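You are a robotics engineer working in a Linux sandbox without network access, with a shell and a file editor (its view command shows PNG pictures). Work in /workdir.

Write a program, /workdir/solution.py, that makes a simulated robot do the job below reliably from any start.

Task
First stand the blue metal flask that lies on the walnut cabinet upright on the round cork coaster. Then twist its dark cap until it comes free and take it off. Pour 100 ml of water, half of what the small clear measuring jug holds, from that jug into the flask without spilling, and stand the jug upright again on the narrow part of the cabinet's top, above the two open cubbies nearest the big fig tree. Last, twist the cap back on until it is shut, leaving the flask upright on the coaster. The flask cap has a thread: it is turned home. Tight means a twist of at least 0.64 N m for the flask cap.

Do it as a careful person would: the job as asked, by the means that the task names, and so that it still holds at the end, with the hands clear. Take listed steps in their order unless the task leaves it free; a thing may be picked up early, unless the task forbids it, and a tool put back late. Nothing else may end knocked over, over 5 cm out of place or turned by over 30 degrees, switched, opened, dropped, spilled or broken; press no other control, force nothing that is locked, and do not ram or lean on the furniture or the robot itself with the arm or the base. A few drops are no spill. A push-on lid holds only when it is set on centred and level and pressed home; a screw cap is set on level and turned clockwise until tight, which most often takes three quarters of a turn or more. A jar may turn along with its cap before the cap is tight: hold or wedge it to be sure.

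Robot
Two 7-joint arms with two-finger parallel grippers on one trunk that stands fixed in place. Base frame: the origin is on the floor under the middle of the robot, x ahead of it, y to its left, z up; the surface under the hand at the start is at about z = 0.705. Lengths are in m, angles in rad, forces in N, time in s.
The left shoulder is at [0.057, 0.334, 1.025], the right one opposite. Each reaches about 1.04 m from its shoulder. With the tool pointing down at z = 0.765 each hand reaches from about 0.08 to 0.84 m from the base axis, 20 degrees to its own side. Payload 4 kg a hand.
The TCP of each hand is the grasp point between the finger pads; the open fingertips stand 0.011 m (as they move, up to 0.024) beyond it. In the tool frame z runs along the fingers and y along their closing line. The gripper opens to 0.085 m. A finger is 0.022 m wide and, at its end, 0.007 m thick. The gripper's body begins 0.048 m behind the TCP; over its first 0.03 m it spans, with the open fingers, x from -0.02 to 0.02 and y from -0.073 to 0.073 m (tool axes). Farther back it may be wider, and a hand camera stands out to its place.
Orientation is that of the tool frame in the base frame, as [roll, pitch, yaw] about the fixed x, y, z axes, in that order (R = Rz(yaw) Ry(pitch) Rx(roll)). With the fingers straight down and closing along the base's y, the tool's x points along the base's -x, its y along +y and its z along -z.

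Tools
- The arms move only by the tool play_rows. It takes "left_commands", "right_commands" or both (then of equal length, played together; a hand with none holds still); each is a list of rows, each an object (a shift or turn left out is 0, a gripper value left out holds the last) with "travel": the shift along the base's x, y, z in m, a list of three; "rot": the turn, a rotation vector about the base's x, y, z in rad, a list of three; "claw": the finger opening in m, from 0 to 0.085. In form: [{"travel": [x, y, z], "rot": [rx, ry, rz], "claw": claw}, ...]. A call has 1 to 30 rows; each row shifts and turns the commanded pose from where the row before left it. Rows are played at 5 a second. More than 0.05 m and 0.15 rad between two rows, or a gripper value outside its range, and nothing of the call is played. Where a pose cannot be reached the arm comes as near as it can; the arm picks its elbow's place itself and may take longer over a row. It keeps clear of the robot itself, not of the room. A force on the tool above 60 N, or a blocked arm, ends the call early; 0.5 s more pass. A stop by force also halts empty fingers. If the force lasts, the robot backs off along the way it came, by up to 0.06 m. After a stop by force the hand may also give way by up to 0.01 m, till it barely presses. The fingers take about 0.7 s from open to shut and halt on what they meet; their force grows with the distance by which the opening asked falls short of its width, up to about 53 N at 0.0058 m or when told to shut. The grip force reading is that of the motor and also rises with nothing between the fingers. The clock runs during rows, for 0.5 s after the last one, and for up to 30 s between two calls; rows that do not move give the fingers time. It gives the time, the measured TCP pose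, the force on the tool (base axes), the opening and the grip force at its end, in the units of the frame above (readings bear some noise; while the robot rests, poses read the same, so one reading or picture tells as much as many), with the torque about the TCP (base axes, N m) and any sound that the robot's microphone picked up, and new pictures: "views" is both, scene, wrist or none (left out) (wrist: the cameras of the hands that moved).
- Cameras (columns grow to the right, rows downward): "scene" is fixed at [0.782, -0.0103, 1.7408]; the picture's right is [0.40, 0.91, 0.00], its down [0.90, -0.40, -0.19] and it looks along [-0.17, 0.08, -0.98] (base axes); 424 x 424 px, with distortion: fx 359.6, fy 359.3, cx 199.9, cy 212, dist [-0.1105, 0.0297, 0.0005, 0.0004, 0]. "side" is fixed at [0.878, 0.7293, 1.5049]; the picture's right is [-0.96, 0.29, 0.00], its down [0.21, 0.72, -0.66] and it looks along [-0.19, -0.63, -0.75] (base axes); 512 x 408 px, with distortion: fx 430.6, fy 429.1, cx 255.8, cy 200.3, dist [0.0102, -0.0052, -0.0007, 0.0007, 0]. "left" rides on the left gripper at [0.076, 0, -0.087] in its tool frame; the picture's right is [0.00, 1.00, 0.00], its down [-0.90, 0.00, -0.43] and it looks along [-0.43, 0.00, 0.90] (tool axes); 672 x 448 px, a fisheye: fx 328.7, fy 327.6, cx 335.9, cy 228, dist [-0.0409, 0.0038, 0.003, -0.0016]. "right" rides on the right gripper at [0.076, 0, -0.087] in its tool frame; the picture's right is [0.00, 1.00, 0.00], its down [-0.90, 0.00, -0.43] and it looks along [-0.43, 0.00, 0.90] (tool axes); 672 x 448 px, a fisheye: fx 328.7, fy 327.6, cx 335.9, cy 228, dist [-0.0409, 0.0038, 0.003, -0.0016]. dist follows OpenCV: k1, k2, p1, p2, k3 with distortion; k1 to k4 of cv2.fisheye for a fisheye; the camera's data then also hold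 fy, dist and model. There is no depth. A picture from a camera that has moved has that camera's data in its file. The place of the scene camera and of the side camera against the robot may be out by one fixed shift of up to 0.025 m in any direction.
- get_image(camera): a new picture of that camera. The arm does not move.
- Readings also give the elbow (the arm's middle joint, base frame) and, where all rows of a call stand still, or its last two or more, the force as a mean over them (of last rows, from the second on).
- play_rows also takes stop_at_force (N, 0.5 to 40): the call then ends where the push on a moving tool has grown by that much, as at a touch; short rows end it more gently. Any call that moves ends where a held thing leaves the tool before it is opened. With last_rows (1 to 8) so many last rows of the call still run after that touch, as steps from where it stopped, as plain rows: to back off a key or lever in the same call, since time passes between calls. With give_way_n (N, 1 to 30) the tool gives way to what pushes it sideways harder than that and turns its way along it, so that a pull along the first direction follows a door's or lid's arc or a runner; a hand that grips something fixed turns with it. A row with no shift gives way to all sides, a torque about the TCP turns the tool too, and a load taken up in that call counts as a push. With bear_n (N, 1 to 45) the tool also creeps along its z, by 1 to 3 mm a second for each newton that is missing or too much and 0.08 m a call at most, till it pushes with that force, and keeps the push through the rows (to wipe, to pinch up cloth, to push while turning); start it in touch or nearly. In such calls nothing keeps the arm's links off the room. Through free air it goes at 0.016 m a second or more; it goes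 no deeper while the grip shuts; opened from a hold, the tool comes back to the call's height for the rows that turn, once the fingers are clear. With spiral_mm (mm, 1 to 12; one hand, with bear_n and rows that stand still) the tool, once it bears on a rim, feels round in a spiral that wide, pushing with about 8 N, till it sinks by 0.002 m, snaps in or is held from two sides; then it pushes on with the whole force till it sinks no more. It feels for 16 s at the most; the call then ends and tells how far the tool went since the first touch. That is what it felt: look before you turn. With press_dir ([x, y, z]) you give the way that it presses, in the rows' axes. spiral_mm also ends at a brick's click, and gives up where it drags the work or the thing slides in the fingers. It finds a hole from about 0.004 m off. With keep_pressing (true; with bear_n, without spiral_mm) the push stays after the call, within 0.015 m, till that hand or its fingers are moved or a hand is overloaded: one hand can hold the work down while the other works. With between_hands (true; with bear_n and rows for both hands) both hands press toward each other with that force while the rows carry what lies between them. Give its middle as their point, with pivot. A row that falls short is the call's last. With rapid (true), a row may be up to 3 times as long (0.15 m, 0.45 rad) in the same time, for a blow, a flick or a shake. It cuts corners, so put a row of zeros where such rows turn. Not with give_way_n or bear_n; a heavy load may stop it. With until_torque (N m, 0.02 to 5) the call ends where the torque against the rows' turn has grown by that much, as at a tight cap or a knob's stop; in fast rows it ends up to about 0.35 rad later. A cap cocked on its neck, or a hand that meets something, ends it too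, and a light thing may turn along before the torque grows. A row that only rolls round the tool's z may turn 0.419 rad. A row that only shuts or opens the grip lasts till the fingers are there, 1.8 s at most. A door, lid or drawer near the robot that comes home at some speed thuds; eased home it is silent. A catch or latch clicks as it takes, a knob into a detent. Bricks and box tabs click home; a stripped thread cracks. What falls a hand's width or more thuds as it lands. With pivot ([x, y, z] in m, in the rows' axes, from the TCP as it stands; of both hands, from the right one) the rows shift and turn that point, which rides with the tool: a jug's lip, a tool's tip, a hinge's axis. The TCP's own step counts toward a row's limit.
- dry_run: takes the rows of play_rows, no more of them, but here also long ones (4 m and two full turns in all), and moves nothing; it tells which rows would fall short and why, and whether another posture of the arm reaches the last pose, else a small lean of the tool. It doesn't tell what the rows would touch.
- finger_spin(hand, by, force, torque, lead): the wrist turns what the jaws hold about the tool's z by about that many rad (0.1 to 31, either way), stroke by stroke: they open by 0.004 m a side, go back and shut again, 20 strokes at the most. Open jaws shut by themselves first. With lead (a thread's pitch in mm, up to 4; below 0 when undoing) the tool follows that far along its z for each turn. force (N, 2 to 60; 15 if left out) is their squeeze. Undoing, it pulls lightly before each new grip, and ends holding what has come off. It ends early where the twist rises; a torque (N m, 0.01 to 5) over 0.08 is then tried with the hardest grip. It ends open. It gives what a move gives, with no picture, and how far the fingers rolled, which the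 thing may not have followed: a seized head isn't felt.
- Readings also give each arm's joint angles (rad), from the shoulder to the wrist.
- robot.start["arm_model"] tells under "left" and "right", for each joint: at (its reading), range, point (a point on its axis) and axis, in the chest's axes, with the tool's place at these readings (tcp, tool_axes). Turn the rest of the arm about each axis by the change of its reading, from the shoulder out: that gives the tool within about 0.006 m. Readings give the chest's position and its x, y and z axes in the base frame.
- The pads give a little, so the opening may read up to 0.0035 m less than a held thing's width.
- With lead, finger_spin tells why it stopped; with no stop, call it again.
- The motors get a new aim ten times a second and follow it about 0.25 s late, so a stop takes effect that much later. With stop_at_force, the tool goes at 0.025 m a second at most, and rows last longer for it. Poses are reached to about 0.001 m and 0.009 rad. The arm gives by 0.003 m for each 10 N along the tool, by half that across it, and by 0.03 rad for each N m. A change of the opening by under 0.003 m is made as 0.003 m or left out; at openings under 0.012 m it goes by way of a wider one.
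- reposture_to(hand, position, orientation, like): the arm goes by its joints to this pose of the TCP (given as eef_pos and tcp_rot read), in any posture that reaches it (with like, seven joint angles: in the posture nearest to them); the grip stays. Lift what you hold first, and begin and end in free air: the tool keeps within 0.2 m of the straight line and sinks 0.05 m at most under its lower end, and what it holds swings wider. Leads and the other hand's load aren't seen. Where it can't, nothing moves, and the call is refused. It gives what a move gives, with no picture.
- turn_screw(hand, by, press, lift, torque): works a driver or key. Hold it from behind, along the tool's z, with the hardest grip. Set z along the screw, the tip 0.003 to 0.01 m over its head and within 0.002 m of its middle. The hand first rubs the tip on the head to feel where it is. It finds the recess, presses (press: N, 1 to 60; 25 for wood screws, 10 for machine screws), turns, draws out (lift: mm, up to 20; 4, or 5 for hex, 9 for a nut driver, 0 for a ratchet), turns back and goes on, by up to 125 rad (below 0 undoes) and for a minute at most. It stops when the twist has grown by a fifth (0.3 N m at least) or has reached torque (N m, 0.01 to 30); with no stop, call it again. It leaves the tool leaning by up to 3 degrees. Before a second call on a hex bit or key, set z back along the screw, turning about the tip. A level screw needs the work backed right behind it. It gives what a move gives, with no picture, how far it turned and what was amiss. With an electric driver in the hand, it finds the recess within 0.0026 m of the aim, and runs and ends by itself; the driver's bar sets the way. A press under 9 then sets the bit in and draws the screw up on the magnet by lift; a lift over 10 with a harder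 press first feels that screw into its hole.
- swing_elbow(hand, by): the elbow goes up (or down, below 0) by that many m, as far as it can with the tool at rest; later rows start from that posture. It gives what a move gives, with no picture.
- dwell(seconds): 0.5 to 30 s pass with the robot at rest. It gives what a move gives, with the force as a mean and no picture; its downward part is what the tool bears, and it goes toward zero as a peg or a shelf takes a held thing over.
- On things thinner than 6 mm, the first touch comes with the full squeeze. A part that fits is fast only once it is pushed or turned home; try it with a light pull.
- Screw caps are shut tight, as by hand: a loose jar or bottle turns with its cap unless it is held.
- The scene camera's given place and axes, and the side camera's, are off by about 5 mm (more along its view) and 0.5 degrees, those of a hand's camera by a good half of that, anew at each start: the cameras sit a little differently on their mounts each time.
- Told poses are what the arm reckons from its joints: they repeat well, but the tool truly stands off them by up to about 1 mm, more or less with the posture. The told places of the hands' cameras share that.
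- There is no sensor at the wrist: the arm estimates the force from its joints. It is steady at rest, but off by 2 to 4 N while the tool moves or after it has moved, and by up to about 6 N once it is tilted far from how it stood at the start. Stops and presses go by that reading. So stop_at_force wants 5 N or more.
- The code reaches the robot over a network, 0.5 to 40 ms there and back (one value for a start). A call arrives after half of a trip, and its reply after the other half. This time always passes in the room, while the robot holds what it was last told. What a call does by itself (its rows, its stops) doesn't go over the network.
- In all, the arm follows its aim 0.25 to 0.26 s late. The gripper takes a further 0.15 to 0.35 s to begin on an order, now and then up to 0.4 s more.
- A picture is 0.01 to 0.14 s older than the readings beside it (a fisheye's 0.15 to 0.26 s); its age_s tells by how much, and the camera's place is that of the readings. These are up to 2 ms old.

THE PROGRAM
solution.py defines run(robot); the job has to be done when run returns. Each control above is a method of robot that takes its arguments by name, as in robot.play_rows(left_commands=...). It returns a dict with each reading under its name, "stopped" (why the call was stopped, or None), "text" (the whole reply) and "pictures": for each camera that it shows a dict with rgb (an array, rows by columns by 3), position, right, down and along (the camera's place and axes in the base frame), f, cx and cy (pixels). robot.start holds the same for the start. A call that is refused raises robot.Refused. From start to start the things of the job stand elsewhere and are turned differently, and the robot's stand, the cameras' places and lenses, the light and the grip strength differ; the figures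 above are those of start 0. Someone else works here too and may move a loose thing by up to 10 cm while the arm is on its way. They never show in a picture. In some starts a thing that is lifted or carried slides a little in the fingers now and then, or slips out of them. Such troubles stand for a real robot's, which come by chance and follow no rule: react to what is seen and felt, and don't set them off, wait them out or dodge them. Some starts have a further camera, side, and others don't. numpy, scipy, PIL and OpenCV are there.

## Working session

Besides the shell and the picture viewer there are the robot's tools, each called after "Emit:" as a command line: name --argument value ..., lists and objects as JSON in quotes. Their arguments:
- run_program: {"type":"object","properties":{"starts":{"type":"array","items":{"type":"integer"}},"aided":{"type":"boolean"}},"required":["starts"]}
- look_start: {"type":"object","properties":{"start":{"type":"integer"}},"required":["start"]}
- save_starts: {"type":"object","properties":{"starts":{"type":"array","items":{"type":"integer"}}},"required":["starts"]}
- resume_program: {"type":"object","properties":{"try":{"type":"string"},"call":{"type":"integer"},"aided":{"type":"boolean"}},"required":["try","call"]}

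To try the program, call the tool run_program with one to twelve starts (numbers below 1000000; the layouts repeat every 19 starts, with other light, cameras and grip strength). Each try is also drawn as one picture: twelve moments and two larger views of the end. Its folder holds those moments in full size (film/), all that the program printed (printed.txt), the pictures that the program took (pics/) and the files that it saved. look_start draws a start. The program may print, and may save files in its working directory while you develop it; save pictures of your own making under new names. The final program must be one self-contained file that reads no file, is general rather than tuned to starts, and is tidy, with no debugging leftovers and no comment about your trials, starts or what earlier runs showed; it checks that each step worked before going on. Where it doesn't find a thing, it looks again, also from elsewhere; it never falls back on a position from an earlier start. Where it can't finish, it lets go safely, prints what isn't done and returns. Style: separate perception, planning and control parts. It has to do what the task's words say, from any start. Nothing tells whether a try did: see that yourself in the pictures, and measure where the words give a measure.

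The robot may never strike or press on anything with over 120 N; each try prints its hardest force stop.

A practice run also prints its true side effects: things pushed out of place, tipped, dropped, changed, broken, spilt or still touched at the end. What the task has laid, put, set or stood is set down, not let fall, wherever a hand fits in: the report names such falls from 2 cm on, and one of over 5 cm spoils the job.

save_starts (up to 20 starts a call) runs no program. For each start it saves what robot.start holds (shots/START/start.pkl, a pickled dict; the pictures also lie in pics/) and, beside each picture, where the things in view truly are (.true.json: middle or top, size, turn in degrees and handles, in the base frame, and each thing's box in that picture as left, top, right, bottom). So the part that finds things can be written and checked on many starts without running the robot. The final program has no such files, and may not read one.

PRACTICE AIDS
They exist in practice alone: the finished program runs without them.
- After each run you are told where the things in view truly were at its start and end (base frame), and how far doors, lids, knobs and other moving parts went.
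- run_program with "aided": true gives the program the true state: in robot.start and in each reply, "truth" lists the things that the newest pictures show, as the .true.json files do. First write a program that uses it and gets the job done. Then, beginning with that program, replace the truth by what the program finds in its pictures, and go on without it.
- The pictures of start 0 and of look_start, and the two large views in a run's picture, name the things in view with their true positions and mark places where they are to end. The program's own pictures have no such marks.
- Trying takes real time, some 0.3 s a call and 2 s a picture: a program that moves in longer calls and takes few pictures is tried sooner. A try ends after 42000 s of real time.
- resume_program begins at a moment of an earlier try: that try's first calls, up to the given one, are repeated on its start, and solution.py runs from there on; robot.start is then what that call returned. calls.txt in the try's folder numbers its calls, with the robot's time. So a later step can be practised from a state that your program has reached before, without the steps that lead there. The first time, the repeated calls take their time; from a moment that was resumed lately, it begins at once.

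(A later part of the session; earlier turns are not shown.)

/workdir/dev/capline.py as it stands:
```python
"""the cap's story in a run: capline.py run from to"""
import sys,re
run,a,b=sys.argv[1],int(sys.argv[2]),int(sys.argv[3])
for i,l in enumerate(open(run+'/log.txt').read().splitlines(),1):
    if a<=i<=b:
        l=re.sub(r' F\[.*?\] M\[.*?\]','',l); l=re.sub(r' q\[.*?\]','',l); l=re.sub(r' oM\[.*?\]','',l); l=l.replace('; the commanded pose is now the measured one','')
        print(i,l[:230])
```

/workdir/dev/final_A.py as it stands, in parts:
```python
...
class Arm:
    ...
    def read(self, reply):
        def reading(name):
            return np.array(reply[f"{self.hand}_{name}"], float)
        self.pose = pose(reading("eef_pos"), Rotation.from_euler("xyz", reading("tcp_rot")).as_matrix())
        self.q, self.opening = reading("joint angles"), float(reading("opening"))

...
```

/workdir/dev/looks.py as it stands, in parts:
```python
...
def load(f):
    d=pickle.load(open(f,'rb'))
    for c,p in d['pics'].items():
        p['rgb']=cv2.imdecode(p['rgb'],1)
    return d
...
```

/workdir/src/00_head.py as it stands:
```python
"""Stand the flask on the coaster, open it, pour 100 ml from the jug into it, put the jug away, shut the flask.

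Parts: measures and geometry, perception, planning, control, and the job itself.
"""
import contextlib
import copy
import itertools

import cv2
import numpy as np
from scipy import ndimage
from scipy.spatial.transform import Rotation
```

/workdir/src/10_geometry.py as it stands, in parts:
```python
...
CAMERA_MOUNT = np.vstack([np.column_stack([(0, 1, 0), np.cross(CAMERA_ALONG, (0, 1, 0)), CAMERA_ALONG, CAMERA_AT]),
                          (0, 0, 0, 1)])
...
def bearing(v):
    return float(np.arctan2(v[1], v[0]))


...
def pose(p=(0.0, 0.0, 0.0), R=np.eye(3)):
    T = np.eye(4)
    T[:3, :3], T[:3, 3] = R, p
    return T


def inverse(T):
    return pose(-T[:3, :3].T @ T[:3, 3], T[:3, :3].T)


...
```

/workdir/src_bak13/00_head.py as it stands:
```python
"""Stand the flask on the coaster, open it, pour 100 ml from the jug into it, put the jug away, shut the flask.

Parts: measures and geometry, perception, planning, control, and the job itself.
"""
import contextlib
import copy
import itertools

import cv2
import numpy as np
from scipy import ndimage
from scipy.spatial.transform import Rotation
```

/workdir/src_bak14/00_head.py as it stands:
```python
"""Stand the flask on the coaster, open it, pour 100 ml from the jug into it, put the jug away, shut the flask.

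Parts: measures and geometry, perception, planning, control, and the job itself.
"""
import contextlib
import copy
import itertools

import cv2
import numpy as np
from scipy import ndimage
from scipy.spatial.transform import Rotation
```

```bash
cd /workdir; for r in 022_start62 022_start68 023_start42 024_start86 024_start90 024_start95 025_start22 025_start25 025_start27 025_start31 025_start33; do f=runs/$r/log.txt; for n in $(grep -n 'left the tool' $f | cut -d: -f1); do echo "== $r"; python3 dev/capline.py runs/$r $((n-3)) $((n+2)) | grep -v 'look[0-9]' | sed 's/STOP stopped in//; s/the held thing left the tool//' | cut -c1-210; done; done
```

```text
== 022_start62
97   #85 t175.7 play l n5 [0.8034, 0.1177, 0.9662] o0.0651 | lag[0, 1, 0] HELD cap d[-16, 0, 27] dt30 | flask[0.853, 0.038, 0.816] y-104 t10 cap[0.808, 0.111, 0.931] y-44 t31
98   #86 t178.8 play l n12 [0.7577, 0.3685, 0.8298] o0.0637 | lag[0, 1, 0] HELD cap d[-20, 0, 29] dt30 | cap[0.764, 0.369, 0.791] y18 t31
100   #89 t182.5 play l n5 [0.7542, 0.3672, 0.796] o0.0059  row 5 (left hand):  | lag[0, 0, -1] HELD cap d[6, 7, 53] dt0 | cap[0.799, 0.362, 0.725] y12 t0
101 Trouble: the cap slipped out of the left hand.
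102   #90 t184.3 play l n1 [0.7542, 0.3672, 0.7961] o0.0853 | lag[0, 0, 0]
== 022_start68
85   #73 t158.2 play l n2 [0.8398, 0.0605, 0.9672] o0.0657 | lag[0, 0, 1] HELD cap d[-2, 0, 1] dt0 | cap[0.839, 0.06, 0.961] y-10 t0
86   #74 t161.2 play l n12 [0.8395, 0.0605, 0.966] o0.0657 | lag[0, 0, -1] HELD cap d[-1, -1, 1] dt0 | cap[0.84, 0.061, 0.96] y-100 t0
87   #75 t162.8 play l n5 [0.7952, 0.1509, 0.9666] o0.0657 | lag[-1, 0, 0] HELD cap d[-1, 0, 1] dt0 | cap[0.795, 0.151, 0.961] y-100 t0
88   #76 t166.0 play l n12 [0.7201, 0.3435, 0.846] o0.0000  row 11 (left hand):  | lag[10, -24, 16] HELD cap d[-122, 20, 46] dt-1 | cap[0.661, 0.329, 0.725] y-40 t0
89 Trouble: the cap slipped out of the left hand.
90   #77 t167.5 play l n1 [0.7202, 0.3434, 0.8463] o0.0853 | lag[0, 0, 0]
== 023_start42
152   #143 t305.7 play l n7 [0.7968, -0.173, 0.9671] o0.0660 | lag[0, 0, 1] HELD cap d[-1, 0, -1] dt0 | cap[0.796, -0.172, 0.962] y-25 t1
154   #146 t308.2 play l n2 [0.7965, -0.1736, 0.9674] o0.0660 | lag[0, 0, 1] HELD cap d[-1, 0, 0] dt0 |
155   #147 t310.9 play l n5 [0.7449, -0.0881, 0.967] o0.0000  row 5 (left hand):  | lag[-1, 0, 0] HELD cap d[-195, -54, 136] dt0 | flask[0.794, -0.173, 0.813] y-105 t1 cap[0.792, -0.06, 0.725
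156 Trouble: the cap slipped out of the left hand.
157   #148 t312.4 play l n1 [0.7449, -0.0881, 0.9672] o0.0853 | lag[0, 0, 0] flask[0.795, -0.173, 0.813] y-105 t1
== 023_start42
337   #318 t621.9 play l n12 [0.7479, 0.294, 0.7297] o0.0853 | lag[0, -1, 0]
338   #319 t623.9 play l n1 [0.7479, 0.2937, 0.7301] o0.0656 | lag[0, -1, 0] cap[0.747, 0.295, 0.726] y-7 t0
339   #320 t625.7 play l n7 [0.7482, 0.2941, 0.8116] o0.0136  row 6 (left hand):  | lag[0, -1, -18] HELD cap d[-69, 0, 44] dt0 | cap[0.746, 0.297, 0.725] y1 t0
340 Trouble: the cap slipped out of the left hand.
341   #321 t627.2 play l n1 [0.7482, 0.294, 0.812] o0.0847 | lag[0, 0, 0]
== 023_start42
378   #351 t682.6 play l n1 [0.7471, 0.2951, 0.7302] o0.0653 | lag[1, -1, 0] cap[0.746, 0.297, 0.726] y2 t0
379   #352 t684.5 play l n7 [0.747, 0.2953, 0.8303] o0.0653 | lag[0, -1, 0] HELD cap d[-17, 0, 10] dt3 | cap[0.746, 0.297, 0.806] y0 t4
380   #353 t687.7 play l n6 [0.7168, 0.2961, 0.95] o0.0653 | lag[0, -2, 0] HELD cap d[-18, 0, 10] dt3 | cap[0.716, 0.298, 0.925] y0 t4
381   #354 t689.4 repo l n0 [0.7438, 0.211, 0.9369] o0.0371 STOP stopped (left hand):  | HELD cap d[-145, -27, 150] dt177 | flask[0.793, -0.175, 0.813] y-106 t0 cap[0.785, 0.188, 0.727] y-27 t178
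382 Trouble: the left arm was stopped (left hand): .
383   #355 t690.9 play l n5 [0.7451, 0.2176, 0.9791] o0.0000 | lag[1, 7, 2] HELD cap d[-177, -24, 183] dt179 | flask[0.794, -0.174, 0.813] y-106 t0 cap[0.788, 0.186, 0.725] y-42 t180
== 023_start42
379   #352 t684.5 play l n7 [0.747, 0.2953, 0.8303] o0.0653 | lag[0, -1, 0] HELD cap d[-17, 0, 10] dt3 | cap[0.746, 0.297, 0.806] y0 t4
380   #353 t687.7 play l n6 [0.7168, 0.2961, 0.95] o0.0653 | lag[0, -2, 0] HELD cap d[-18, 0, 10] dt3 | cap[0.716, 0.298, 0.925] y0 t4
381   #354 t689.4 repo l n0 [0.7438, 0.211, 0.9369] o0.0371 STOP stopped (left hand):  | HELD cap d[-145, -27, 150] dt177 | flask[0.793, -0.175, 0.813] y-106 t0 cap[0.785, 0.188, 0.727] y-27 t178
382 Trouble: the left arm was stopped (left hand): .
383   #355 t690.9 play l n5 [0.7451, 0.2176, 0.9791] o0.0000 | lag[1, 7, 2] HELD cap d[-177, -24, 183] dt179 | flask[0.794, -0.174, 0.813] y-106 t0 cap[0.788, 0.186, 0.725] y-42 t180
384   #356 t692.6 play l n1 [0.7452, 0.2176, 0.9792] o0.0853 | lag[1, 7, 2]
== 024_start86
160   #151 t273.1 play l n2 [0.9531, -0.0025, 0.9647] o0.0656 | lag[0, 0, 0] HELD cap d[-1, 1, 0] dt0 | cap[0.953, -0.003, 0.961] y-18 t1
161   #152 t274.8 play l n5 [0.8688, 0.0523, 0.9645] o0.0656 | lag[-1, 0, -1] HELD cap d[0, 0, 0] dt0 | flask[0.953, -0.003, 0.813] y-93 t1 cap[0.869, 0.052, 0.961] y-18 t1
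162   #153 t278.2 play l n13 [0.7576, 0.3166, 0.8278] o0.0381  row 13 (left hand):  | lag[-2, 0, -1] HELD cap d[-111, -2, 5] dt0 | flask[0.952, -0.003, 0.813] y-93 t1 cap[0.716, 0.345, 0.726]
163 Trouble: the left hand was stopped in row 13 (left hand): .
164   #154 t279.7 play l n5 [0.7573, 0.3173, 0.8683] o0.0000 | lag[0, 1, 0] HELD cap d[-146, -2, 26] dt0 | flask[0.953, -0.003, 0.813] y-93 t1 cap[0.716, 0.345, 0.725] y-7 t0
== 024_start86
160   #151 t273.1 play l n2 [0.9531, -0.0025, 0.9647] o0.0656 | lag[0, 0, 0] HELD cap d[-1, 1, 0] dt0 | cap[0.953, -0.003, 0.961] y-18 t1
161   #152 t274.8 play l n5 [0.8688, 0.0523, 0.9645] o0.0656 | lag[-1, 0, -1] HELD cap d[0, 0, 0] dt0 | flask[0.953, -0.003, 0.813] y-93 t1 cap[0.869, 0.052, 0.961] y-18 t1
162   #153 t278.2 play l n13 [0.7576, 0.3166, 0.8278] o0.0381  row 13 (left hand):  | lag[-2, 0, -1] HELD cap d[-111, -2, 5] dt0 | flask[0.952, -0.003, 0.813] y-93 t1 cap[0.716, 0.345, 0.726]
163 Trouble: the left hand was stopped in row 13 (left hand): .
164   #154 t279.7 play l n5 [0.7573, 0.3173, 0.8683] o0.0000 | lag[0, 1, 0] HELD cap d[-146, -2, 26] dt0 | flask[0.953, -0.003, 0.813] y-93 t1 cap[0.716, 0.345, 0.725] y-7 t0
165   #155 t281.4 play l n1 [0.7575, 0.3168, 0.868] o0.0847 | lag[0, 0, 0]
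== 024_start90
93   #84 t178.0 play l n2 [0.7515, 0.0016, 0.9642] o0.0659 | lag[0, 0, -1] HELD cap d[-1, 0, 0] dt0 | cap[0.752, 0.001, 0.961] y-17 t1
94   #85 t179.5 play l n5 [0.7176, 0.096, 0.9648] o0.0659 | lag[0, 1, 0] HELD cap d[0, 0, 0] dt0 | cap[0.718, 0.095, 0.962] y-17 t1
95   #86 t182.6 play l n11 [0.758, 0.3186, 0.8278] o0.0508  row 11 (left hand):  | lag[0, 0, -1] HELD cap d[-55, -58, 69] dt89 | cap[0.778, 0.375, 0.738] y-32 t90
96 Trouble: the left hand was stopped in row 11 (left hand): .
97   #87 t184.1 play l n5 [0.7584, 0.3187, 0.868] o0.0000 | lag[0, 0, 0] HELD cap d[-76, -58, 103] dt89 |
== 024_start90
93   #84 t178.0 play l n2 [0.7515, 0.0016, 0.9642] o0.0659 | lag[0, 0, -1] HELD cap d[-1, 0, 0] dt0 | cap[0.752, 0.001, 0.961] y-17 t1
94   #85 t179.5 play l n5 [0.7176, 0.096, 0.9648] o0.0659 | lag[0, 1, 0] HELD cap d[0, 0, 0] dt0 | cap[0.718, 0.095, 0.962] y-17 t1
95   #86 t182.6 play l n11 [0.758, 0.3186, 0.8278] o0.0508  row 11 (left hand):  | lag[0, 0, -1] HELD cap d[-55, -58, 69] dt89 | cap[0.778, 0.375, 0.738] y-32 t90
96 Trouble: the left hand was stopped in row 11 (left hand): .
97   #87 t184.1 play l n5 [0.7584, 0.3187, 0.868] o0.0000 | lag[0, 0, 0] HELD cap d[-76, -58, 103] dt89 |
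98   #88 t185.9 play l n1 [0.7584, 0.3187, 0.8678] o0.0853 | lag[0, 0, 0]
== 024_start95
100   #90 t188.5 play l n2 [0.6805, 0.0151, 0.9651] o0.0660 | lag[0, -1, 0] HELD cap d[0, 1, 0] dt0 | cap[0.68, 0.014, 0.962] y-17 t1
101   #91 t190.0 play l n5 [0.6492, 0.1104, 0.966] o0.0660 | lag[0, 0, 1] HELD cap d[0, 1, 0] dt0 | cap[0.649, 0.109, 0.963] y-17 t1
102   #92 t192.1 play l n11 [0.7197, 0.2474, 0.874] o0.0512  row 8 (left hand):  | lag[-37, -70, 45] HELD cap d[-57, 25, 128] dt169 | cap[0.711, 0.222, 0.731] y67 t171
103 Trouble: the left hand was stopped in row 8 (left hand): .
104   #93 t193.6 play l n5 [0.72, 0.2474, 0.9142] o0.0000 | lag[0, 0, 0] HELD cap d[-84, 9, 166] dt178 | cap[0.719, 0.238, 0.725] y108 t180
== 024_start95
100   #90 t188.5 play l n2 [0.6805, 0.0151, 0.9651] o0.0660 | lag[0, -1, 0] HELD cap d[0, 1, 0] dt0 | cap[0.68, 0.014, 0.962] y-17 t1
101   #91 t190.0 play l n5 [0.6492, 0.1104, 0.966] o0.0660 | lag[0, 0, 1] HELD cap d[0, 1, 0] dt0 | cap[0.649, 0.109, 0.963] y-17 t1
102   #92 t192.1 play l n11 [0.7197, 0.2474, 0.874] o0.0512  row 8 (left hand):  | lag[-37, -70, 45] HELD cap d[-57, 25, 128] dt169 | cap[0.711, 0.222, 0.731] y67 t171
103 Trouble: the left hand was stopped in row 8 (left hand): .
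104   #93 t193.6 play l n5 [0.72, 0.2474, 0.9142] o0.0000 | lag[0, 0, 0] HELD cap d[-84, 9, 166] dt178 | cap[0.719, 0.238, 0.725] y108 t180
105   #94 t195.1 play l n1 [0.7199, 0.2475, 0.9143] o0.0851 | lag[0, 0, 0]
== 024_start95
566   #609 t1038.3 play l n3 [0.7699, 0.3363, 0.8675] o0.0653 | lag[1, 0, 1] HELD cap d[9, 1, -13] dt177 | cap[0.769, 0.336, 0.866] y147 t178
568   #612 t1042.5 play l n9 [0.769, 0.3359, 0.7785] o0.0446  row 9 (left hand):  | lag[0, -1, -1] HELD cap d[-54, -19, -10] dt179 | cap[0.752, 0.374, 0.725] y127 t180
569 Trouble: the left hand was stopped in row 9 (left hand): .
570   #613 t1044.0 play l n5 [0.7691, 0.336, 0.8189] o0.0000 | lag[0, 0, 0] HELD cap d[-85, -18, 16] dt179 |
== 024_start95
566   #609 t1038.3 play l n3 [0.7699, 0.3363, 0.8675] o0.0653 | lag[1, 0, 1] HELD cap d[9, 1, -13] dt177 | cap[0.769, 0.336, 0.866] y147 t178
568   #612 t1042.5 play l n9 [0.769, 0.3359, 0.7785] o0.0446  row 9 (left hand):  | lag[0, -1, -1] HELD cap d[-54, -19, -10] dt179 | cap[0.752, 0.374, 0.725] y127 t180
569 Trouble: the left hand was stopped in row 9 (left hand): .
570   #613 t1044.0 play l n5 [0.7691, 0.336, 0.8189] o0.0000 | lag[0, 0, 0] HELD cap d[-85, -18, 16] dt179 |
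571   #614 t1045.7 play l n1 [0.7692, 0.336, 0.819] o0.0851 | lag[0, 0, 0]
== 024_start95
733   #789 t1329.2 play l n1 [0.735, 0.3796, 0.7277] o0.0657 | lag[0, 1, 1] cap[0.735, 0.378, 0.726] y127 t180
734   #790 t1331.1 play l n7 [0.7348, 0.3794, 0.827] o0.0657 | lag[0, 0, 0] HELD cap d[0, 1, 1] dt179 | cap[0.735, 0.378, 0.825] y127 t180
736   #793 t1334.6 play l n5 [0.7351, 0.3797, 0.867] o0.0076  row 5 (left hand):  | lag[0, 1, 0] HELD cap d[-97, -5, 79] dt177 | cap[0.75, 0.375, 0.725] y145 t180
737   #794 t1336.3 play l n1 [0.7352, 0.3798, 0.867] o0.0851 | lag[0, 0, 0] flask[0.677, 0.016, 0.812] y-98 t0
738   #795 t1338.8 play l n10 [0.6683, 0.4283, 0.924] o0.0851 | lag[-1, 0, 0] flask[0.677, 0.016, 0.813] y-98 t0
== 025_start22
209   #200 t387.4 play l n10 [0.6583, -0.081, 0.7255] o0.0853 | lag[0, 1, 0]
210   #201 t389.2 play l n1 [0.6575, -0.0818, 0.726] o0.0655 | lag[0, 0, 0] cap[0.666, -0.082, 0.726] y-131 t180
211   #202 t391.0 play l n30 [0.6569, -0.0814, 0.7856] o0.0485  row 6 (left hand):  | lag[-1, 0, 1] HELD cap d[-61, 2, 0] dt1 | cap[0.665, -0.082, 0.725] y-134 t180
212 Trouble: the left hand was stopped in row 6 (left hand): .
213   #203 t392.5 play l n5 [0.6566, -0.0819, 0.8259] o0.0000 | lag[0, -1, 0] HELD cap d[-101, 2, 1] dt1 |
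== 025_start22
209   #200 t387.4 play l n10 [0.6583, -0.081, 0.7255] o0.0853 | lag[0, 1, 0]
210   #201 t389.2 play l n1 [0.6575, -0.0818, 0.726] o0.0655 | lag[0, 0, 0] cap[0.666, -0.082, 0.726] y-131 t180
211   #202 t391.0 play l n30 [0.6569, -0.0814, 0.7856] o0.0485  row 6 (left hand):  | lag[-1, 0, 1] HELD cap d[-61, 2, 0] dt1 | cap[0.665, -0.082, 0.725] y-134 t180
212 Trouble: the left hand was stopped in row 6 (left hand): .
213   #203 t392.5 play l n5 [0.6566, -0.0819, 0.8259] o0.0000 | lag[0, -1, 0] HELD cap d[-101, 2, 1] dt1 |
214   #204 t394.0 play l n1 [0.6566, -0.0821, 0.8254] o0.0848 | lag[0, -1, 0]
== 025_start22
239   #230 t460.1 play l n10 [0.657, -0.0806, 0.7255] o0.0848 | lag[0, 0, 0]
240   #231 t461.9 play l n1 [0.6569, -0.0805, 0.7256] o0.0653 | lag[0, 1, 0] cap[0.665, -0.081, 0.726] y-134 t180
241   #232 t463.7 play l n30 [0.6572, -0.0805, 0.7861] o0.0545  row 7 (left hand):  | lag[-1, 1, 1] HELD cap d[-61, 6, 6] dt2 | cap[0.671, -0.084, 0.725] y-133 t180
242 Trouble: the left hand was stopped in row 7 (left hand): .
243   #233 t465.4 play l n5 [0.6575, -0.0807, 0.8258] o0.0000 | lag[0, 0, 0] HELD cap d[-101, 7, 5] dt2 |
== 025_start22
239   #230 t460.1 play l n10 [0.657, -0.0806, 0.7255] o0.0848 | lag[0, 0, 0]
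240   #231 t461.9 play l n1 [0.6569, -0.0805, 0.7256] o0.0653 | lag[0, 1, 0] cap[0.665, -0.081, 0.726] y-134 t180
241   #232 t463.7 play l n30 [0.6572, -0.0805, 0.7861] o0.0545  row 7 (left hand):  | lag[-1, 1, 1] HELD cap d[-61, 6, 6] dt2 | cap[0.671, -0.084, 0.725] y-133 t180
242 Trouble: the left hand was stopped in row 7 (left hand): .
243   #233 t465.4 play l n5 [0.6575, -0.0807, 0.8258] o0.0000 | lag[0, 0, 0] HELD cap d[-101, 7, 5] dt2 |
244   #234 t466.9 play l n1 [0.6575, -0.0806, 0.8256] o0.0853 | lag[0, 0, -1]
== 025_start25
166   #158 t267.3 play r n1 [0.9691, -0.0665, 0.9218] o0.0653 | lag[-1, 0, 3] cap[0.97, -0.066, 0.917] y-43 t1
167   #159 t268.7 play r n4 [0.9697, -0.0666, 0.922] o0.0653 | lag[0, 0, 3] HELD cap d[-2, 0, 2] dt0 | cap[0.97, -0.066, 0.918] y-18 t1
168   #160 t270.2 play r n5 [0.9694, -0.067, 0.9296] o0.0653 | lag[0, 0, 3] HELD cap d[-2, -1, 3] dt0 | cap[0.97, -0.066, 0.925] y-18 t1
169   #161 t272.7 play r n5 [0.9694, -0.0668, 0.9662] o0.0000  row 5 (right hand):  | lag[0, 0, 3] HELD cap d[-39, 0, 28] dt0 | cap[0.97, -0.066, 0.917] y-17 t1
170 Trouble: the cap slipped out of the right hand.
171   #162 t274.2 play r n1 [0.9693, -0.0669, 0.9669] o0.0847 | lag[0, 0, 1]
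== 025_start25
246   #234 t422.4 play r n13 [0.4761, -0.3898, 0.7396] o0.0853 | lag[0, 0, -1]
247   #235 t424.2 play r n1 [0.4763, -0.39, 0.7395] o0.0653 | lag[0, 0, -1]
248   #236 t431.5 play r n30 [0.6802, -0.4256, 0.784] o0.0139  row 30 (right hand):  | lag[-1, 0, -1] HELD cap d[-69, -21, 16] dt166 | cap[0.659, -0.385, 0.725] y107 t180
249 Trouble: the cap slipped out of the right hand.
250   #237 t433.4 play r n1 [0.6801, -0.4258, 0.784] o0.0853 | lag[0, 0, 0]
== 025_start27
97   #87 t175.5 play l n2 [0.7425, -0.0635, 0.9653] o0.0656 | lag[1, 0, 0] HELD cap d[0, 0, 0] dt0 | cap[0.743, -0.064, 0.962] y-51 t0
98   #88 t177.4 play l n7 [0.6995, 0.0273, 0.9651] o0.0656 | lag[0, 0, 0] HELD cap d[-1, 0, 0] dt0 | cap[0.7, 0.027, 0.962] y-51 t0
99   #89 t179.7 play l n16 [0.7316, 0.1526, 0.8937] o0.0406  row 9 (left hand):  | lag[-29, -115, 65] HELD cap d[-49, 26, 162] dt179 | cap[0.736, 0.108, 0.725] y38 t180
100 Trouble: the left hand was stopped in row 9 (left hand): .
101   #90 t181.4 play l n5 [0.7321, 0.1529, 0.934] o0.0000 | lag[0, 0, 0] HELD cap d[-69, 26, 197] dt179 |
== 025_start27
97   #87 t175.5 play l n2 [0.7425, -0.0635, 0.9653] o0.0656 | lag[1, 0, 0] HELD cap d[0, 0, 0] dt0 | cap[0.743, -0.064, 0.962] y-51 t0
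98   #88 t177.4 play l n7 [0.6995, 0.0273, 0.9651] o0.0656 | lag[0, 0, 0] HELD cap d[-1, 0, 0] dt0 | cap[0.7, 0.027, 0.962] y-51 t0
99   #89 t179.7 play l n16 [0.7316, 0.1526, 0.8937] o0.0406  row 9 (left hand):  | lag[-29, -115, 65] HELD cap d[-49, 26, 162] dt179 | cap[0.736, 0.108, 0.725] y38 t180
100 Trouble: the left hand was stopped in row 9 (left hand): .
101   #90 t181.4 play l n5 [0.7321, 0.1529, 0.934] o0.0000 | lag[0, 0, 0] HELD cap d[-69, 26, 197] dt179 |
102   #91 t183.1 play l n1 [0.732, 0.1529, 0.9337] o0.0851 | lag[0, 0, 0]
== 025_start31
107   #99 t228.9 repo r n0 [0.6728, -0.0504, 0.9613] o0.0653 | HELD cap d[-1, 0, 0] dt0 | flask[0.661, -0.017, 0.807] y-111 t0 cap[0.673, -0.051, 0.957] y1 t5
108   #100 t231.8 repo r n0 [0.6681, -0.1343, 0.9493] o0.0653 | HELD cap d[0, 0, 1] dt0 | cap[0.668, -0.134, 0.945] y24 t0
109   #101 t233.9 play r n8 [0.6968, -0.1241, 0.8287] o0.0653 | lag[0, 1, 0] HELD cap d[0, 0, 0] dt0 | cap[0.697, -0.124, 0.825] y24 t0
110   #102 t238.4 play r n28 [0.6972, -0.1246, 0.8297] o0.0000  row 17 (right hand):  | lag[0, 0, 1] HELD cap d[12, -9, 134] dt111 | cap[0.751, -0.054, 0.725] y123 t180
111 Trouble: the cap slipped out of the right hand.
112   #103 t240.1 play r n1 [0.6972, -0.1245, 0.8298] o0.0853 | lag[0, 0, 0]
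== 025_start33
90   #80 t164.4 play l n7 [0.7119, 0.0965, 0.9651] o0.0661 | lag[0, 0, 0] HELD cap d[-1, 0, 0] dt0 | cap[0.712, 0.097, 0.962] y-18 t0
91   #81 t168.4 play l n16 [0.808, 0.3187, 0.8273] o0.0661 | lag[-1, 1, -1] HELD cap d[-1, 0, 0] dt0 | cap[0.808, 0.319, 0.824] y22 t0
92   #82 t173.0 play l n20 [0.8082, 0.3179, 0.8275] o0.0655 | lag[-1, 0, -1] HELD cap d[-1, 0, 0] dt1 | cap[0.809, 0.315, 0.826] y139 t53
93   #83 t174.7 play l n5 [0.8082, 0.3184, 0.7888] o0.0281  row 5 (left hand):  | lag[-1, 0, -1] HELD cap d[-11, 17, -34] dt1 |
94 Trouble: the cap slipped out of the left hand.
95   #84 t176.4 play l n1 [0.8083, 0.3182, 0.7889] o0.0851 | lag[0, 0, 0]
```

```bash
cd /workdir; show(){ f=runs/$1/log.txt; [ -f $f ] || f=runs/$1/printed.txt; n=$(grep -n "^  #$2 " $f | cut -d: -f1); echo "== $1"; sed -n "$((n-3)),$((n+$3))p" $f | sed -E 's/ F\[[^]]*\] M\[[^]]*\]//; s/ q\[[^]]*\]//; s/; the commanded pose is now the measured one//' | cut -c1-200; }; show 013_start42 10 6; show 013_start56 92 6; show 023_start42 17 12; show 024_start95 128 14; show 019_start66 17 6
```

```text
== 013_start42
  look 2 locate jug ['right']
  #8 t24.6 play r n10 [0.8795, -0.1, 0.8094] o0.0503 |
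  #9 t26.1 play r n1 [0.8796, -0.1008, 0.8092] o0.0221 | jug[0.964, -0.107, 0.778] y176 t0
  #10 t32.6 play r n29 [0.5781, -0.4393, 0.8597] o0.0221 | HELD jug d[-22, 2, 15] dt18 dy0 | jug[0.642, -0.397, 0.802] y-146 t19 pot[0.812, -0.712, 0.884] y-90 t0 saucer[0.825, -0.71, 0.714] y-90 t0
  look 3 track jug ['left', 'right']
  #13 t34.4 play r n6 [0.5779, -0.4391, 0.8206] o0.0221 | HELD jug d[-6, 2, 5] dt3 dy0 | jug[0.648, -0.393, 0.782] y-146 t5
  #14 t36.0 play r n5 [0.5779, -0.4395, 0.811] o0.0221 | HELD jug d[-1, 2, 2] dt0 dy0 | jug[0.649, -0.393, 0.778] y-146 t1
  #15 t37.8 play r n1 [0.5778, -0.4394, 0.811] o0.0500 | jug[0.648, -0.393, 0.777] y-146 t0
  #16 t40.3 play r n10 [0.5251, -0.4752, 0.8856] o0.0500 |
  #17 t42.6 play r n6 [0.6417, -0.4129, 0.9798] o0.0500 |
== 013_start56
  look 13 locate jug ['right']
  #90 t191.2 play r n10 [0.7871, -0.3429, 0.7919] o0.0315 | jug[0.816, -0.266, 0.777] y-104 t0 pot[0.812, -0.762, 0.884] y-90 t0 saucer[0.825, -0.76, 0.714] y-90 t0
  #91 t192.6 play r n1 [0.7875, -0.341, 0.7929] o0.0099 | jug[0.816, -0.265, 0.778] y-104 t0
  #92 t194.1 play r n5 [0.782, -0.3422, 0.8205] o0.0099 | HELD jug d[-19, 1, 10] dt2 dy0 | jug[0.811, -0.268, 0.784] y-104 t3
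  look 14 track jug ['left', 'right']
  #95 t196.2 play l n6 [0.7073, 0.0433, 1.0247] o0.0849 | jug[0.812, -0.269, 0.786] y-104 t3
  look 15 locate flask ['left']
  #97 t200.0 play r n16 [0.8375, -0.2737, 0.9002] o0.0096 | HELD jug d[-22, 0, 9] dt2 dy2 | jug[0.814, -0.197, 0.861] y-66 t3
  look 16 track jug ['left', 'right']
  #100 t203.9 play r n16 [0.8093, -0.2058, 1.0285] o0.0096 | HELD jug d[-22, 0, 9] dt2 dy2 | jug[0.807, -0.182, 0.942] y-65 t52
== 023_start42
  look15 locate jug right ok 0.63 n166 d0.34 at [0.979, -0.107, 0.705] moved [1, 0, 0] a0 ERR [1, 1, 0] a0 (2.1s)
  #15 t40.4 play r n12 [0.8813, -0.0994, 0.81] o0.0503 | lag[1, 0, 1]
  #16 t41.9 play r n1 [0.8807, -0.0997, 0.8096] o0.0221 | lag[0, 0, 0] jug[0.964, -0.107, 0.778] y175 t0
  #17 t44.1 play r n4 [0.8719, -0.0994, 0.8546] o0.0221 | lag[0, 0, 1] HELD jug d[-44, 1, 20] dt1 dy0 | jug[0.937, -0.105, 0.779] y175 t2
FAKE slip jug at 0.044
  #18 t46.2 play r n1 [0.8717, -0.0997, 0.8539] o0.0425 | lag[0, 0, 0] HELD jug d[-44, 3, 21] dt0 dy0 | jug[0.937, -0.107, 0.777] y176 t0
Trouble: the jug slipped out of the right hand.
  #19 t47.4 play r n1 [0.8717, -0.0997, 0.854] o0.0503 | lag[0, 0, 0]
  #20 t49.9 play r n10 [0.8061, -0.0954, 0.9281] o0.0503 | lag[1, -1, 0]
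  #21 t53.0 play l n11 [0.7469, 0.1025, 0.9786] o0.0853 | lag[1, 0, 0]
  #22 t57.2 play r n18 [0.668, -0.3739, 1.0215] o0.0503 | lag[0, 0, 0] pot[0.812, -0.712, 0.884] y-90 t0
  look16 locate flask left ok 0.51 n40 d0.39 at [0.911, 0.14, 0.738] moved [-3, -2, 0] a0 ERR [-3, -2, 0] a1 (3.0s)
  look17 locate jug left ok 0.68 n193 d0.51 at [0.952, -0.107, 0.705] ERR [1, 1, 0] a0 (1.5s)
  look18 locate coaster scene ok 0.80 n72 d1.13 at [0.797, -0.176, 0.711] moved [-1, 0, 0] a0 ERR [-1, 0, 0] a0 (2.1s)
  #26 t65.2 play r n21 [0.8468, -0.1325, 0.9539] o0.0503 | lag[0, 1, 1]
  look19 locate jug right ok 0.68 n172 d0.38 at [0.953, -0.106, 0.705] moved [0, 1, 0] a0 ERR [1, 2, 0] a1 (2.5s)
== 024_start95
  #123 t252.6 play r n1 [0.6578, -0.1526, 0.8102] o0.0221 | lag[0, 0, 1] jug[0.743, -0.153, 0.778] y179 t0
  #124 t254.1 play r n5 [0.6526, -0.1526, 0.8399] o0.0221 | lag[0, 0, 0] HELD jug d[0, 0, 1] dt0 dy0 | jug[0.738, -0.153, 0.807] y179 t0
  look54 track jug right ok 0.53 n288 lean 0.2 slide [0, 0, 3] a0.2 ERR [-1, 0, 2] dt0.2 dy0 (8.9s)
  #128 t261.0 play r n16 [0.6904, -0.3071, 0.8626] o0.0221 | lag[0, 0, 1] HELD jug d[-31, 1, 14] dt24 dy0 | jug[0.741, -0.254, 0.797] y-133 t25
  look55 track jug right ok 0.57 n254 lean 25.4 slide [8, 0, 6] a25.4 ERR [0, -1, 1] dt0.4 dy-0 (139.5s)
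  #132 t266.3 play r n9 [0.6849, -0.3138, 0.8428] o0.0221 | lag[1, 0, 1] HELD jug d[0, 1, -1] dt0 dy0 | jug[0.75, -0.245, 0.814] y-133 t0
  #133 t269.6 play r n14 [0.6847, -0.3132, 0.8055] o0.0221 | lag[0, 0, 1] HELD jug d[1, 1, -2] dt0 dy0 | jug[0.75, -0.245, 0.778] y-133 t0
  look56 track jug right ok 0.56 n339 lean 0.1 slide [0, 0, 0] a0.1 ERR [-1, -1, 2] dt0.1 dy0 (9.5s)
  #137 t273.7 play r n1 [0.6846, -0.3132, 0.8055] o0.0505 | lag[0, 0, 1] jug[0.75, -0.245, 0.777] y-134 t0
  #138 t276.2 play r n10 [0.6223, -0.3812, 0.8434] o0.0505 | lag[0, 0, 1]
  look57 locate jug right ok 0.48 n193 d0.35 at [0.759, -0.234, 0.705] moved [-1, -1, 0] a1 ERR [-2, 1, 0] a0 (6.8s)
  look58 locate flask scene ok 0.66 n123 d1.41 at [0.676, 0.015, 0.711] moved [-1, 0, 0] a0 ERR [-1, 1, 0] a0 (4.5s)
  look59 locate jug scene ok 0.65 n174 d1.53 at [0.759, -0.232, 0.705] moved [1, 1, 0] a0 ERR [-1, 2, 0] a0 (0.1s)
  look60 locate cap scene ok 0.41 n75 d1.34 at [0.712, 0.234, 0.705] moved [-10, -2, 0] a0 ERR [-7, -4, 0] a0 (0.1s)
STEP pour worker right t277
  #142 t281.9 play r n5 [0.5026, -0.3704, 0.9227] o0.0505 | lag[0, 0, 0]
  #143 t286.6 repo r n0 [0.6312, -0.0881, 0.9256] o0.0505 |
  #144 t291.6 repo r n0 [0.5211, -0.2496, 1.0464] o0.0505 |
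== 019_start66
  look9 locate jug right ok 0.55 n134 d0.32 at [0.84, -0.183, 0.705] moved [0, 0, 0] a0 ERR [0, 0, 0] a0 (1.7s)
  #15 t33.0 play r n10 [0.8323, -0.2397, 0.8388] o0.0400 | lag[0, 0, 0]
  #16 t34.5 play r n1 [0.8321, -0.2405, 0.8383] o0.0061 | lag[0, -1, -1] jug[0.856, -0.181, 0.778] y11 t1
  #17 t41.1 play r n30 [0.6532, -0.3511, 0.8896] o0.0051 | lag[-1, 0, 1] HELD jug d[9, 0, 6] dt6 dy-3 | jug[0.707, -0.391, 0.827] y-89 t7
  #18 t42.2 play r n3 [0.6597, -0.3582, 0.8893] o0.0051 | lag[-1, 0, 0] HELD jug d[9, 0, 6] dt7 dy-3 | jug[0.706, -0.407, 0.827] y-99 t8 pot[0.812, -0.762, 0.884] y-90 t0
  look10 track jug right ok 0.45 n303 lean 6.5 slide [-2, 0, 2] a7.3 ERR [0, 2, -1] dt-1.5 dy0 (6.2s)
  #22 t47.2 play r n4 [0.6609, -0.3589, 0.8678] o0.0051 | lag[0, 0, 1] HELD jug d[0, -2, 1] dt1 dy0 | jug[0.713, -0.398, 0.803] y-95 t2
  #23 t49.9 play r n11 [0.6607, -0.3588, 0.8447] o0.0051 | lag[0, 0, 5] HELD jug d[0, -2, 1] dt1 dy0 | jug[0.713, -0.398, 0.78] y-95 t2
  look11 track jug right ok 0.45 n307 lean 0.4 slide [0, 0, 0] a0.2 ERR [0, 2, -1] dt-1.6 dy-0 (5.7s)
  #27 t55.1 play r n1 [0.6605, -0.3588, 0.8447] o0.0400 | lag[0, 0, 5] jug[0.712, -0.401, 0.777] y-97 t0
```

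```bash
cd /workdir
cat > dev/tools_at.py <<'E'
"""tool poses at a run's pictures: tools_at.py run hand from to"""
import json,glob,sys
exec(open('/workdir/src/00_head.py').read()); exec(open('/workdir/src/10_geometry.py').read())
run,h,a,b=sys.argv[1],sys.argv[2],int(sys.argv[3]),int(sys.argv[4])
for f in sorted(glob.glob(run+'/pics/*_%s.json'%h)):
    k=int(f.split('/')[-1].split('_')[0])
    if a<=k<=b:
        p=json.load(open(f)); T=pose(p['position'],Rotation.from_matrix(np.array([p['right'],p['down'],p['along']]).T).as_matrix())@inverse(CAMERA_MOUNT)
        print(k,T[:3,3].round(3),'yaw %.0f pitch %.0f'%(np.degrees(bearing(T[:3,2])),-np.degrees(np.arcsin(T[2,2]))),'x',T[:3,0].round(2))
E
python3 dev/tools_at.py runs/026_start1017 right 0 600; sed -n 1,200p dev/mock.py
```

```text
0 [ 0.517 -0.162  0.99 ] yaw -151 pitch 90 x [-1. -0.  0.]
4 [ 0.766 -0.203  0.954] yaw 10 pitch 39 x [0.62 0.12 0.77]
10 [ 0.766 -0.203  0.954] yaw 10 pitch 39 x [0.62 0.12 0.77]
14 [ 0.784 -0.197  0.822] yaw 11 pitch 50 x [-0.75 -0.14 -0.65]
18 [ 0.761 -0.279  0.846] yaw 40 pitch 50 x [-0.58 -0.49 -0.65]
35 [ 0.757 -0.2    0.979] yaw 46 pitch 22 x [0.27 0.27 0.93]
59 [ 0.857 -0.008  0.792] yaw 5 pitch 12 x [0.21 0.02 0.98]
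198 [ 0.857 -0.008  0.792] yaw 5 pitch 12 x [0.21 0.02 0.98]
205 [ 0.857 -0.237  0.909] yaw -11 pitch 60 x [ 0.8  -0.32  0.5 ]
212 [ 0.852 -0.235  0.869] yaw -11 pitch 60 x [ 0.8  -0.33  0.5 ]
216 [ 0.654 -0.315  0.888] yaw -94 pitch 61 x [-0.22 -0.85  0.48]
222 [ 0.655 -0.316  0.839] yaw -93 pitch 60 x [-0.21 -0.84  0.5 ]
226 [ 0.655 -0.316  0.905] yaw -93 pitch 60 x [-0.21 -0.84  0.5 ]
231 [ 0.66  -0.462  0.807] yaw 27 pitch 10 x [0.17 0.05 0.98]
238 [ 0.742 -0.418  0.821] yaw 26 pitch 10 x [0.17 0.04 0.98]
246 [ 0.981 -0.239  0.9  ] yaw 8 pitch 12 x [ 0.21 -0.01  0.98]
250 [ 0.967 -0.149  1.036] yaw -0 pitch 6 x [0.06 0.8  0.6 ]
258 [ 0.984 -0.238  0.899] yaw 8 pitch 11 x [ 0.2  -0.    0.98]
262 [ 0.984 -0.238  0.939] yaw 8 pitch 11 x [ 0.2  -0.    0.98]
267 [ 0.913 -0.327  0.939] yaw 7 pitch 12 x [ 0.2  -0.    0.98]
272 [ 0.913 -0.328  0.791] yaw 7 pitch 11 x [ 0.19 -0.02  0.98]
284 [ 0.803 -0.243  0.955] yaw 7 pitch 40 x [0.63 0.08 0.77]
288 [ 0.803 -0.243  0.955] yaw 7 pitch 40 x [0.63 0.08 0.77]
295 [ 0.817 -0.341  0.81 ] yaw 9 pitch 10 x [ 0.18 -0.01  0.98]
302 [ 0.907 -0.326  0.82 ] yaw 7 pitch 10 x [ 0.18 -0.01  0.98]
307 [0.854 0.083 0.841] yaw 33 pitch 11 x [0.18 0.07 0.98]
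312 [0.852 0.082 0.792] yaw 32 pitch 10 x [0.17 0.06 0.98]
316 [0.769 0.031 0.809] yaw 32 pitch 10 x [0.17 0.06 0.98]
329 [ 0.859 -0.033  0.792] yaw 21 pitch 12 x [0.2  0.07 0.98]
446 [ 0.857 -0.03   0.792] yaw 17 pitch 12 x [0.2  0.06 0.98]
"""kinematic stand-in for the robot, to try the job's logic offline"""
import sys,io,contextlib,time,traceback; sys.path.insert(0,'/workdir/dev')
from data import shot
import glob
for f in sorted(glob.glob('/workdir/src/[0-9]*.py'))+["/workdir/dev/aided.py"]+__import__("os").environ.get("EXTRA","").split(): exec(compile(open(f).read(),f,'exec'))
class Eyes:
    def __init__(s,robot,arms): s.robot,s.arms,s.m=robot,arms,robot.r; robot.arms=arms; s.water=0.03
    def cabinet(s): return s.m.cab
    def refine(s,world): pass
    def locate(s,thing,world,camera,anywhere=False): return s.m.C if thing=='coaster' else settled(thing,s.m.P[thing],world)
    def distance(s,camera,place): return 0.3
    def track(s,thing,world,arm,cameras): return None
    def gauge(s,world,camera): return volume_to(s.water)
    def capped(s,world,cameras): return not differs(s.m.P['cap'],cap_seat(s.m.P['flask']),0.015,9)

class Refused(Exception): pass
import os; FAULT=int(os.environ.get('FAULT',0)); DROP=int(os.environ.get('DROP',0))
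class Mock:
    Refused=Refused
    def __init__(s,k,rnd=None):
        d,T,o,u,v=shot(k); s.T=T; s.ch={h:Chain(d,h) for h in HANDS}; s.t=0
        s.q={h:np.array(d[h+'_joint angles']) for h in HANDS}; s.aim={h:s.fk(h) for h in HANDS}; s.op={h:0.085 for h in HANDS}; s.held={h:None for h in HANDS}
        s.P={'flask':true_pose(T,'flask'),'jug':true_pose(T,'jug')}; s.C=true_pose(T,'coaster'); s.screw=0.0; s.cab=Cabinet(standing(o,bearing(u))); s.fault=FAULT; s.n=0; s.rnd=np.random.default_rng(k+1000*FAULT+77*DROP); s.dropped=False
        if rnd is not None:
            cab=Cabinet(standing(o,bearing(u)))
            while True:
                C=cab.point(rnd.uniform(-0.137,0.11),rnd.uniform(-0.3,-0.1)); J=cab.point(rnd.uniform(-0.12,0.12),rnd.uniform(-0.34,-0.18)); y=rnd.uniform(-np.pi,np.pi)
                H=J-0.1*level(y)
                if np.linalg.norm(C-J)>0.14 and np.linalg.norm(C-H)>0.075 and (H-o)@u<0.18 and (J+0.071*level(y)-o)@u<0.19: break
            s.C=pose(C+COASTER_H*UP); s.P['jug']=standing(J,y)
        s.P['cap']=cap_seat(s.P['flask']); s.start=dict(d,**s.reply()); s.start['pictures']={c:None for c in d['pictures']}
    def fk(s,h): return s.ch[h].forward(s.q[h][None])[0][0]
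    def reply(s,stopped=None):
        r=dict(stopped=stopped,time_s=s.t,pictures={})
        for h in HANDS:
            T=s.fk(h); r.update({h+'_eef_pos':T[:3,3].round(4).tolist(),h+'_tcp_rot':Rotation.from_matrix(T[:3,:3]).as_euler('xyz').tolist(),h+'_joint angles':s.q[h].tolist(),h+'_opening':s.op[h],h+'_moment':[0,0,0],
               h+'_force':[0,0,-8 if s.held[h] and s.held[h][0]=='cap' and s.screw<rad(450) and (T@s.held[h][1])[2,3]-s.P['cap'][2,3]>0.004 else 0]})
        F,J=s.P['flask'],s.P['jug']; jc=apply(J,(-0.0145,0,0.0725))
        r['truth']=[dict(name='vacuum flask',centre=apply(F,(0,0,0.1015)).round(4).tolist(),yaw=np.degrees(bearing(F[:3,2]))-90,tilt=np.degrees(lean(F))),dict(name='flask cap',centre=apply(s.P['cap'],(0,0,0.02)).round(4).tolist(),yaw=0,tilt=0),
            dict(name='coaster',centre=s.C[:3,3].tolist(),yaw=0,tilt=0),dict(name='measuring jug',centre=jc.round(4).tolist(),yaw=np.degrees(bearing(-J[:3,0])),tilt=np.degrees(lean(J)),foot_top_z=[J[2,3],0]),s.T['narrow walnut top']]
        return r
    def carry(s,h):
        if s.held[h]:
            n,G=s.held[h]; new=s.fk(h)@G
            if n=='cap' and (np.linalg.norm(new[:3,3]-cap_seat(s.P['flask'])[:3,3])<0.009 or s.screw<rad(450)):
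                d=wrap(bearing(new[:3,0])-bearing(s.P['cap'][:3,0])); s.screw=min(s.screw+d,rad(460))
                if s.screw<rad(450): new=pose(cap_seat(s.P['flask'])[:3,3]+LEAD*s.screw*UP,new[:3,:3])
            if n=='flask' and s.screw<rad(450): s.P['cap']=new@inverse(s.P['flask'])@s.P['cap']
            s.P[n]=new
    def play_rows(s,left_commands=None,right_commands=None,until_torque=None,**kw):
        h='left' if left_commands else 'right'; rows=left_commands or right_commands; assert len(rows)<=30
        for r in rows:
            tr,ro=np.array(r.get('travel',[0,0,0.])),np.array(r.get('rot',[0,0,0.])); assert np.linalg.norm(tr)<=0.05 and np.linalg.norm(ro)<=0.15,r
            s.aim[h]=pose(s.aim[h][:3,3]+tr,turn(*ro)@s.aim[h][:3,:3]); goal=s.aim[h]
            if s.held[h] and s.held[h][0]=='cap' and s.screw<rad(450): goal=shifted(goal,-max((goal@s.held[h][1])[2,3]-s.P['cap'][2,3]-0.002,0)*UP)
            q=s.q[h]; q=q-0.25*np.sign(q)*np.maximum(np.abs(q)-(s.ch[h].high-0.35),0); s.q[h]=s.ch[h].solve(q[None],goal,4)[0][0]; s.t+=0.2; s.carry(h)
            if until_torque and s.screw<0: s.aim[h]=s.fk(h); s.screw=0.0; return s.reply('torque')
            if s.fault and 'claw' not in r and not until_torque and s.rnd.random()<0.002:
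                s.aim[h]=s.fk(h); kind=s.rnd.integers(3); print('FAULT',kind,s.held[h] and s.held[h][0])
                if kind==0: return s.reply('stopped: blocked')
                if kind==1 and s.held[h] and s.held[h][0]!='jug' and (s.held[h][0]=='flask' and s.screw<1 and lies(s.P['flask']) or s.held[h][0]=='cap' and s.screw>rad(449) and span(s.P['cap'][:3,3],s.P['flask'][:3,3])>0.08 and s.cab.margin(s.P['cap'][:3,3])>0.05):
                    n=s.held[h][0]; s.held[h]=None; s.op[h]=0.0; s.P[n]=settled(n,s.P[n],World(s.cab))
                    if n=='flask': s.P['cap']=cap_seat(s.P[n])
                    return s.reply('lost')
            if DROP and not s.dropped and s.held[h] and s.held[h][0]=='cap' and s.screw>rad(449) and 0.06<span(s.P['cap'][:3,3],s.P['flask'][:3,3]) and s.rnd.random()<0.1:
                w=World(s.cab); w.flask,w.jug,w.coaster=s.P['flask'],s.P['jug'],s.C; sp=s.cab.spots(0.04,step=0.01); g=Room(w).clearance((sp+0.02*UP)[:,None],FLASK_R,False)
                sp=sp[(g>0.003)&(span(sp,w.seat)>0.085)&(span(sp,w.seat)<(0.25 if DROP<2 else 0.45))&((sp-s.cab.origin)@s.cab.left>-0.35)]; p=sp[s.rnd.integers(len(sp))]; A=attitudes('cap',p); kind=s.rnd.integers(1,3) if DROP>1 else 0; s.P['cap']=A[kind if kind<2 else s.rnd.integers(2,16)]; s.dropped=True
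                print('DROP',['up','down','side %.0f'%np.degrees(wrap(bearing(s.P['cap'][:3,2])-bearing(s.cab.back)))][kind],'uv',np.round([(p-s.cab.origin)@s.cab.back,(p-s.cab.origin)@s.cab.left],2),'d',np.round([(p-w.seat)@s.cab.back,(p-w.seat)@s.cab.left],2)); s.held[h]=None; s.op[h]=0.0; s.aim[h]=s.fk(h); return s.reply('lost')
            if 'claw' in r:
                s.t+=1; s.op[h]=r['claw']; T=s.fk(h); p=T[:3,3]
                if r['claw']>0: s.held[h]=None; continue
                c,f,j=(apply(inverse(s.P[n]),p) for n in ('cap','flask','jug'))
                n,w=('cap',0.065) if np.hypot(*c[:2])<0.02 and 0<c[2]<0.04 else ('flask',0.065) if np.hypot(*f[:2])<0.02 and 0<f[2]<0.18 else ('jug',0.0072) if abs(np.hypot(*j[:2])-0.057)<0.008 else ('jug',0.01 if abs(T[:3,1]@s.P['jug'][:3,0])>0.7 else 0.021) if abs(j[0]+0.095)<0.012 and abs(j[1])<0.012 else (None,0)
                s.op[h]=w; s.held[h]=n and (n,inverse(T)@s.P[n])
        s.t+=0.5; return s.reply()
    def reposture_to(s,hand,position,orientation,like):
        T=pose(position,Rotation.from_euler('xyz',orientation).as_matrix()); q,miss,_=s.ch[hand].solve(np.array([like]),T,6); assert miss[0]<2e-3
        s.q[hand]=q[0]; s.aim[hand]=T; s.t+=4; s.carry(hand); return s.reply()
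    def dwell(s,seconds): s.t+=seconds; return s.reply()
    def get_image(s,camera): return s.reply()
if __name__=='__main__':
    import signal
    def late(*a): Job.wind_down2,Job.wind_down=Job.wind_down,lambda s:setattr(Job,'wind_down',Job.wind_down2); raise KeyboardInterrupt
    signal.signal(signal.SIGALRM,late)
    for a in sys.argv[1:]:
        if a=='-v': continue
        k=int(a); m=Mock(k%19,np.random.default_rng(k) if k>=19 else None); out=io.StringIO(); t0=time.time()
        signal.alarm(int(os.environ.get('LIMIT',100)))
        with contextlib.redirect_stdout(out):
            try: run(m)
            except KeyboardInterrupt: print('TIMEOUT',traceback.format_exc(-30)[:0])
            except Exception: print(traceback.format_exc())
        L=out.getvalue().splitlines()
        if '-v' in sys.argv: print('\n'.join(l[:170] for l in L))
        J=m.P['jug'][:3,3]-m.cab.origin; print(k,'BADCAP'*bool(lean(m.P['cap'])>0.1 or m.screw>0.1),'jug %.2f %.2f'%(J@m.cab.back,J@m.cab.left),'sim %.0f real %.0f repo %d'%(m.t,time.time()-t0,sum(' repo ' in l for l in L)),''.join(l.split()[1][:3]+l.split()[3][0]+' ' for l in L if l.startswith('STEP')),[l for l in L if not l.startswith(('  #','real','  look','STEP','  TEXT'))],flush=True)
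```

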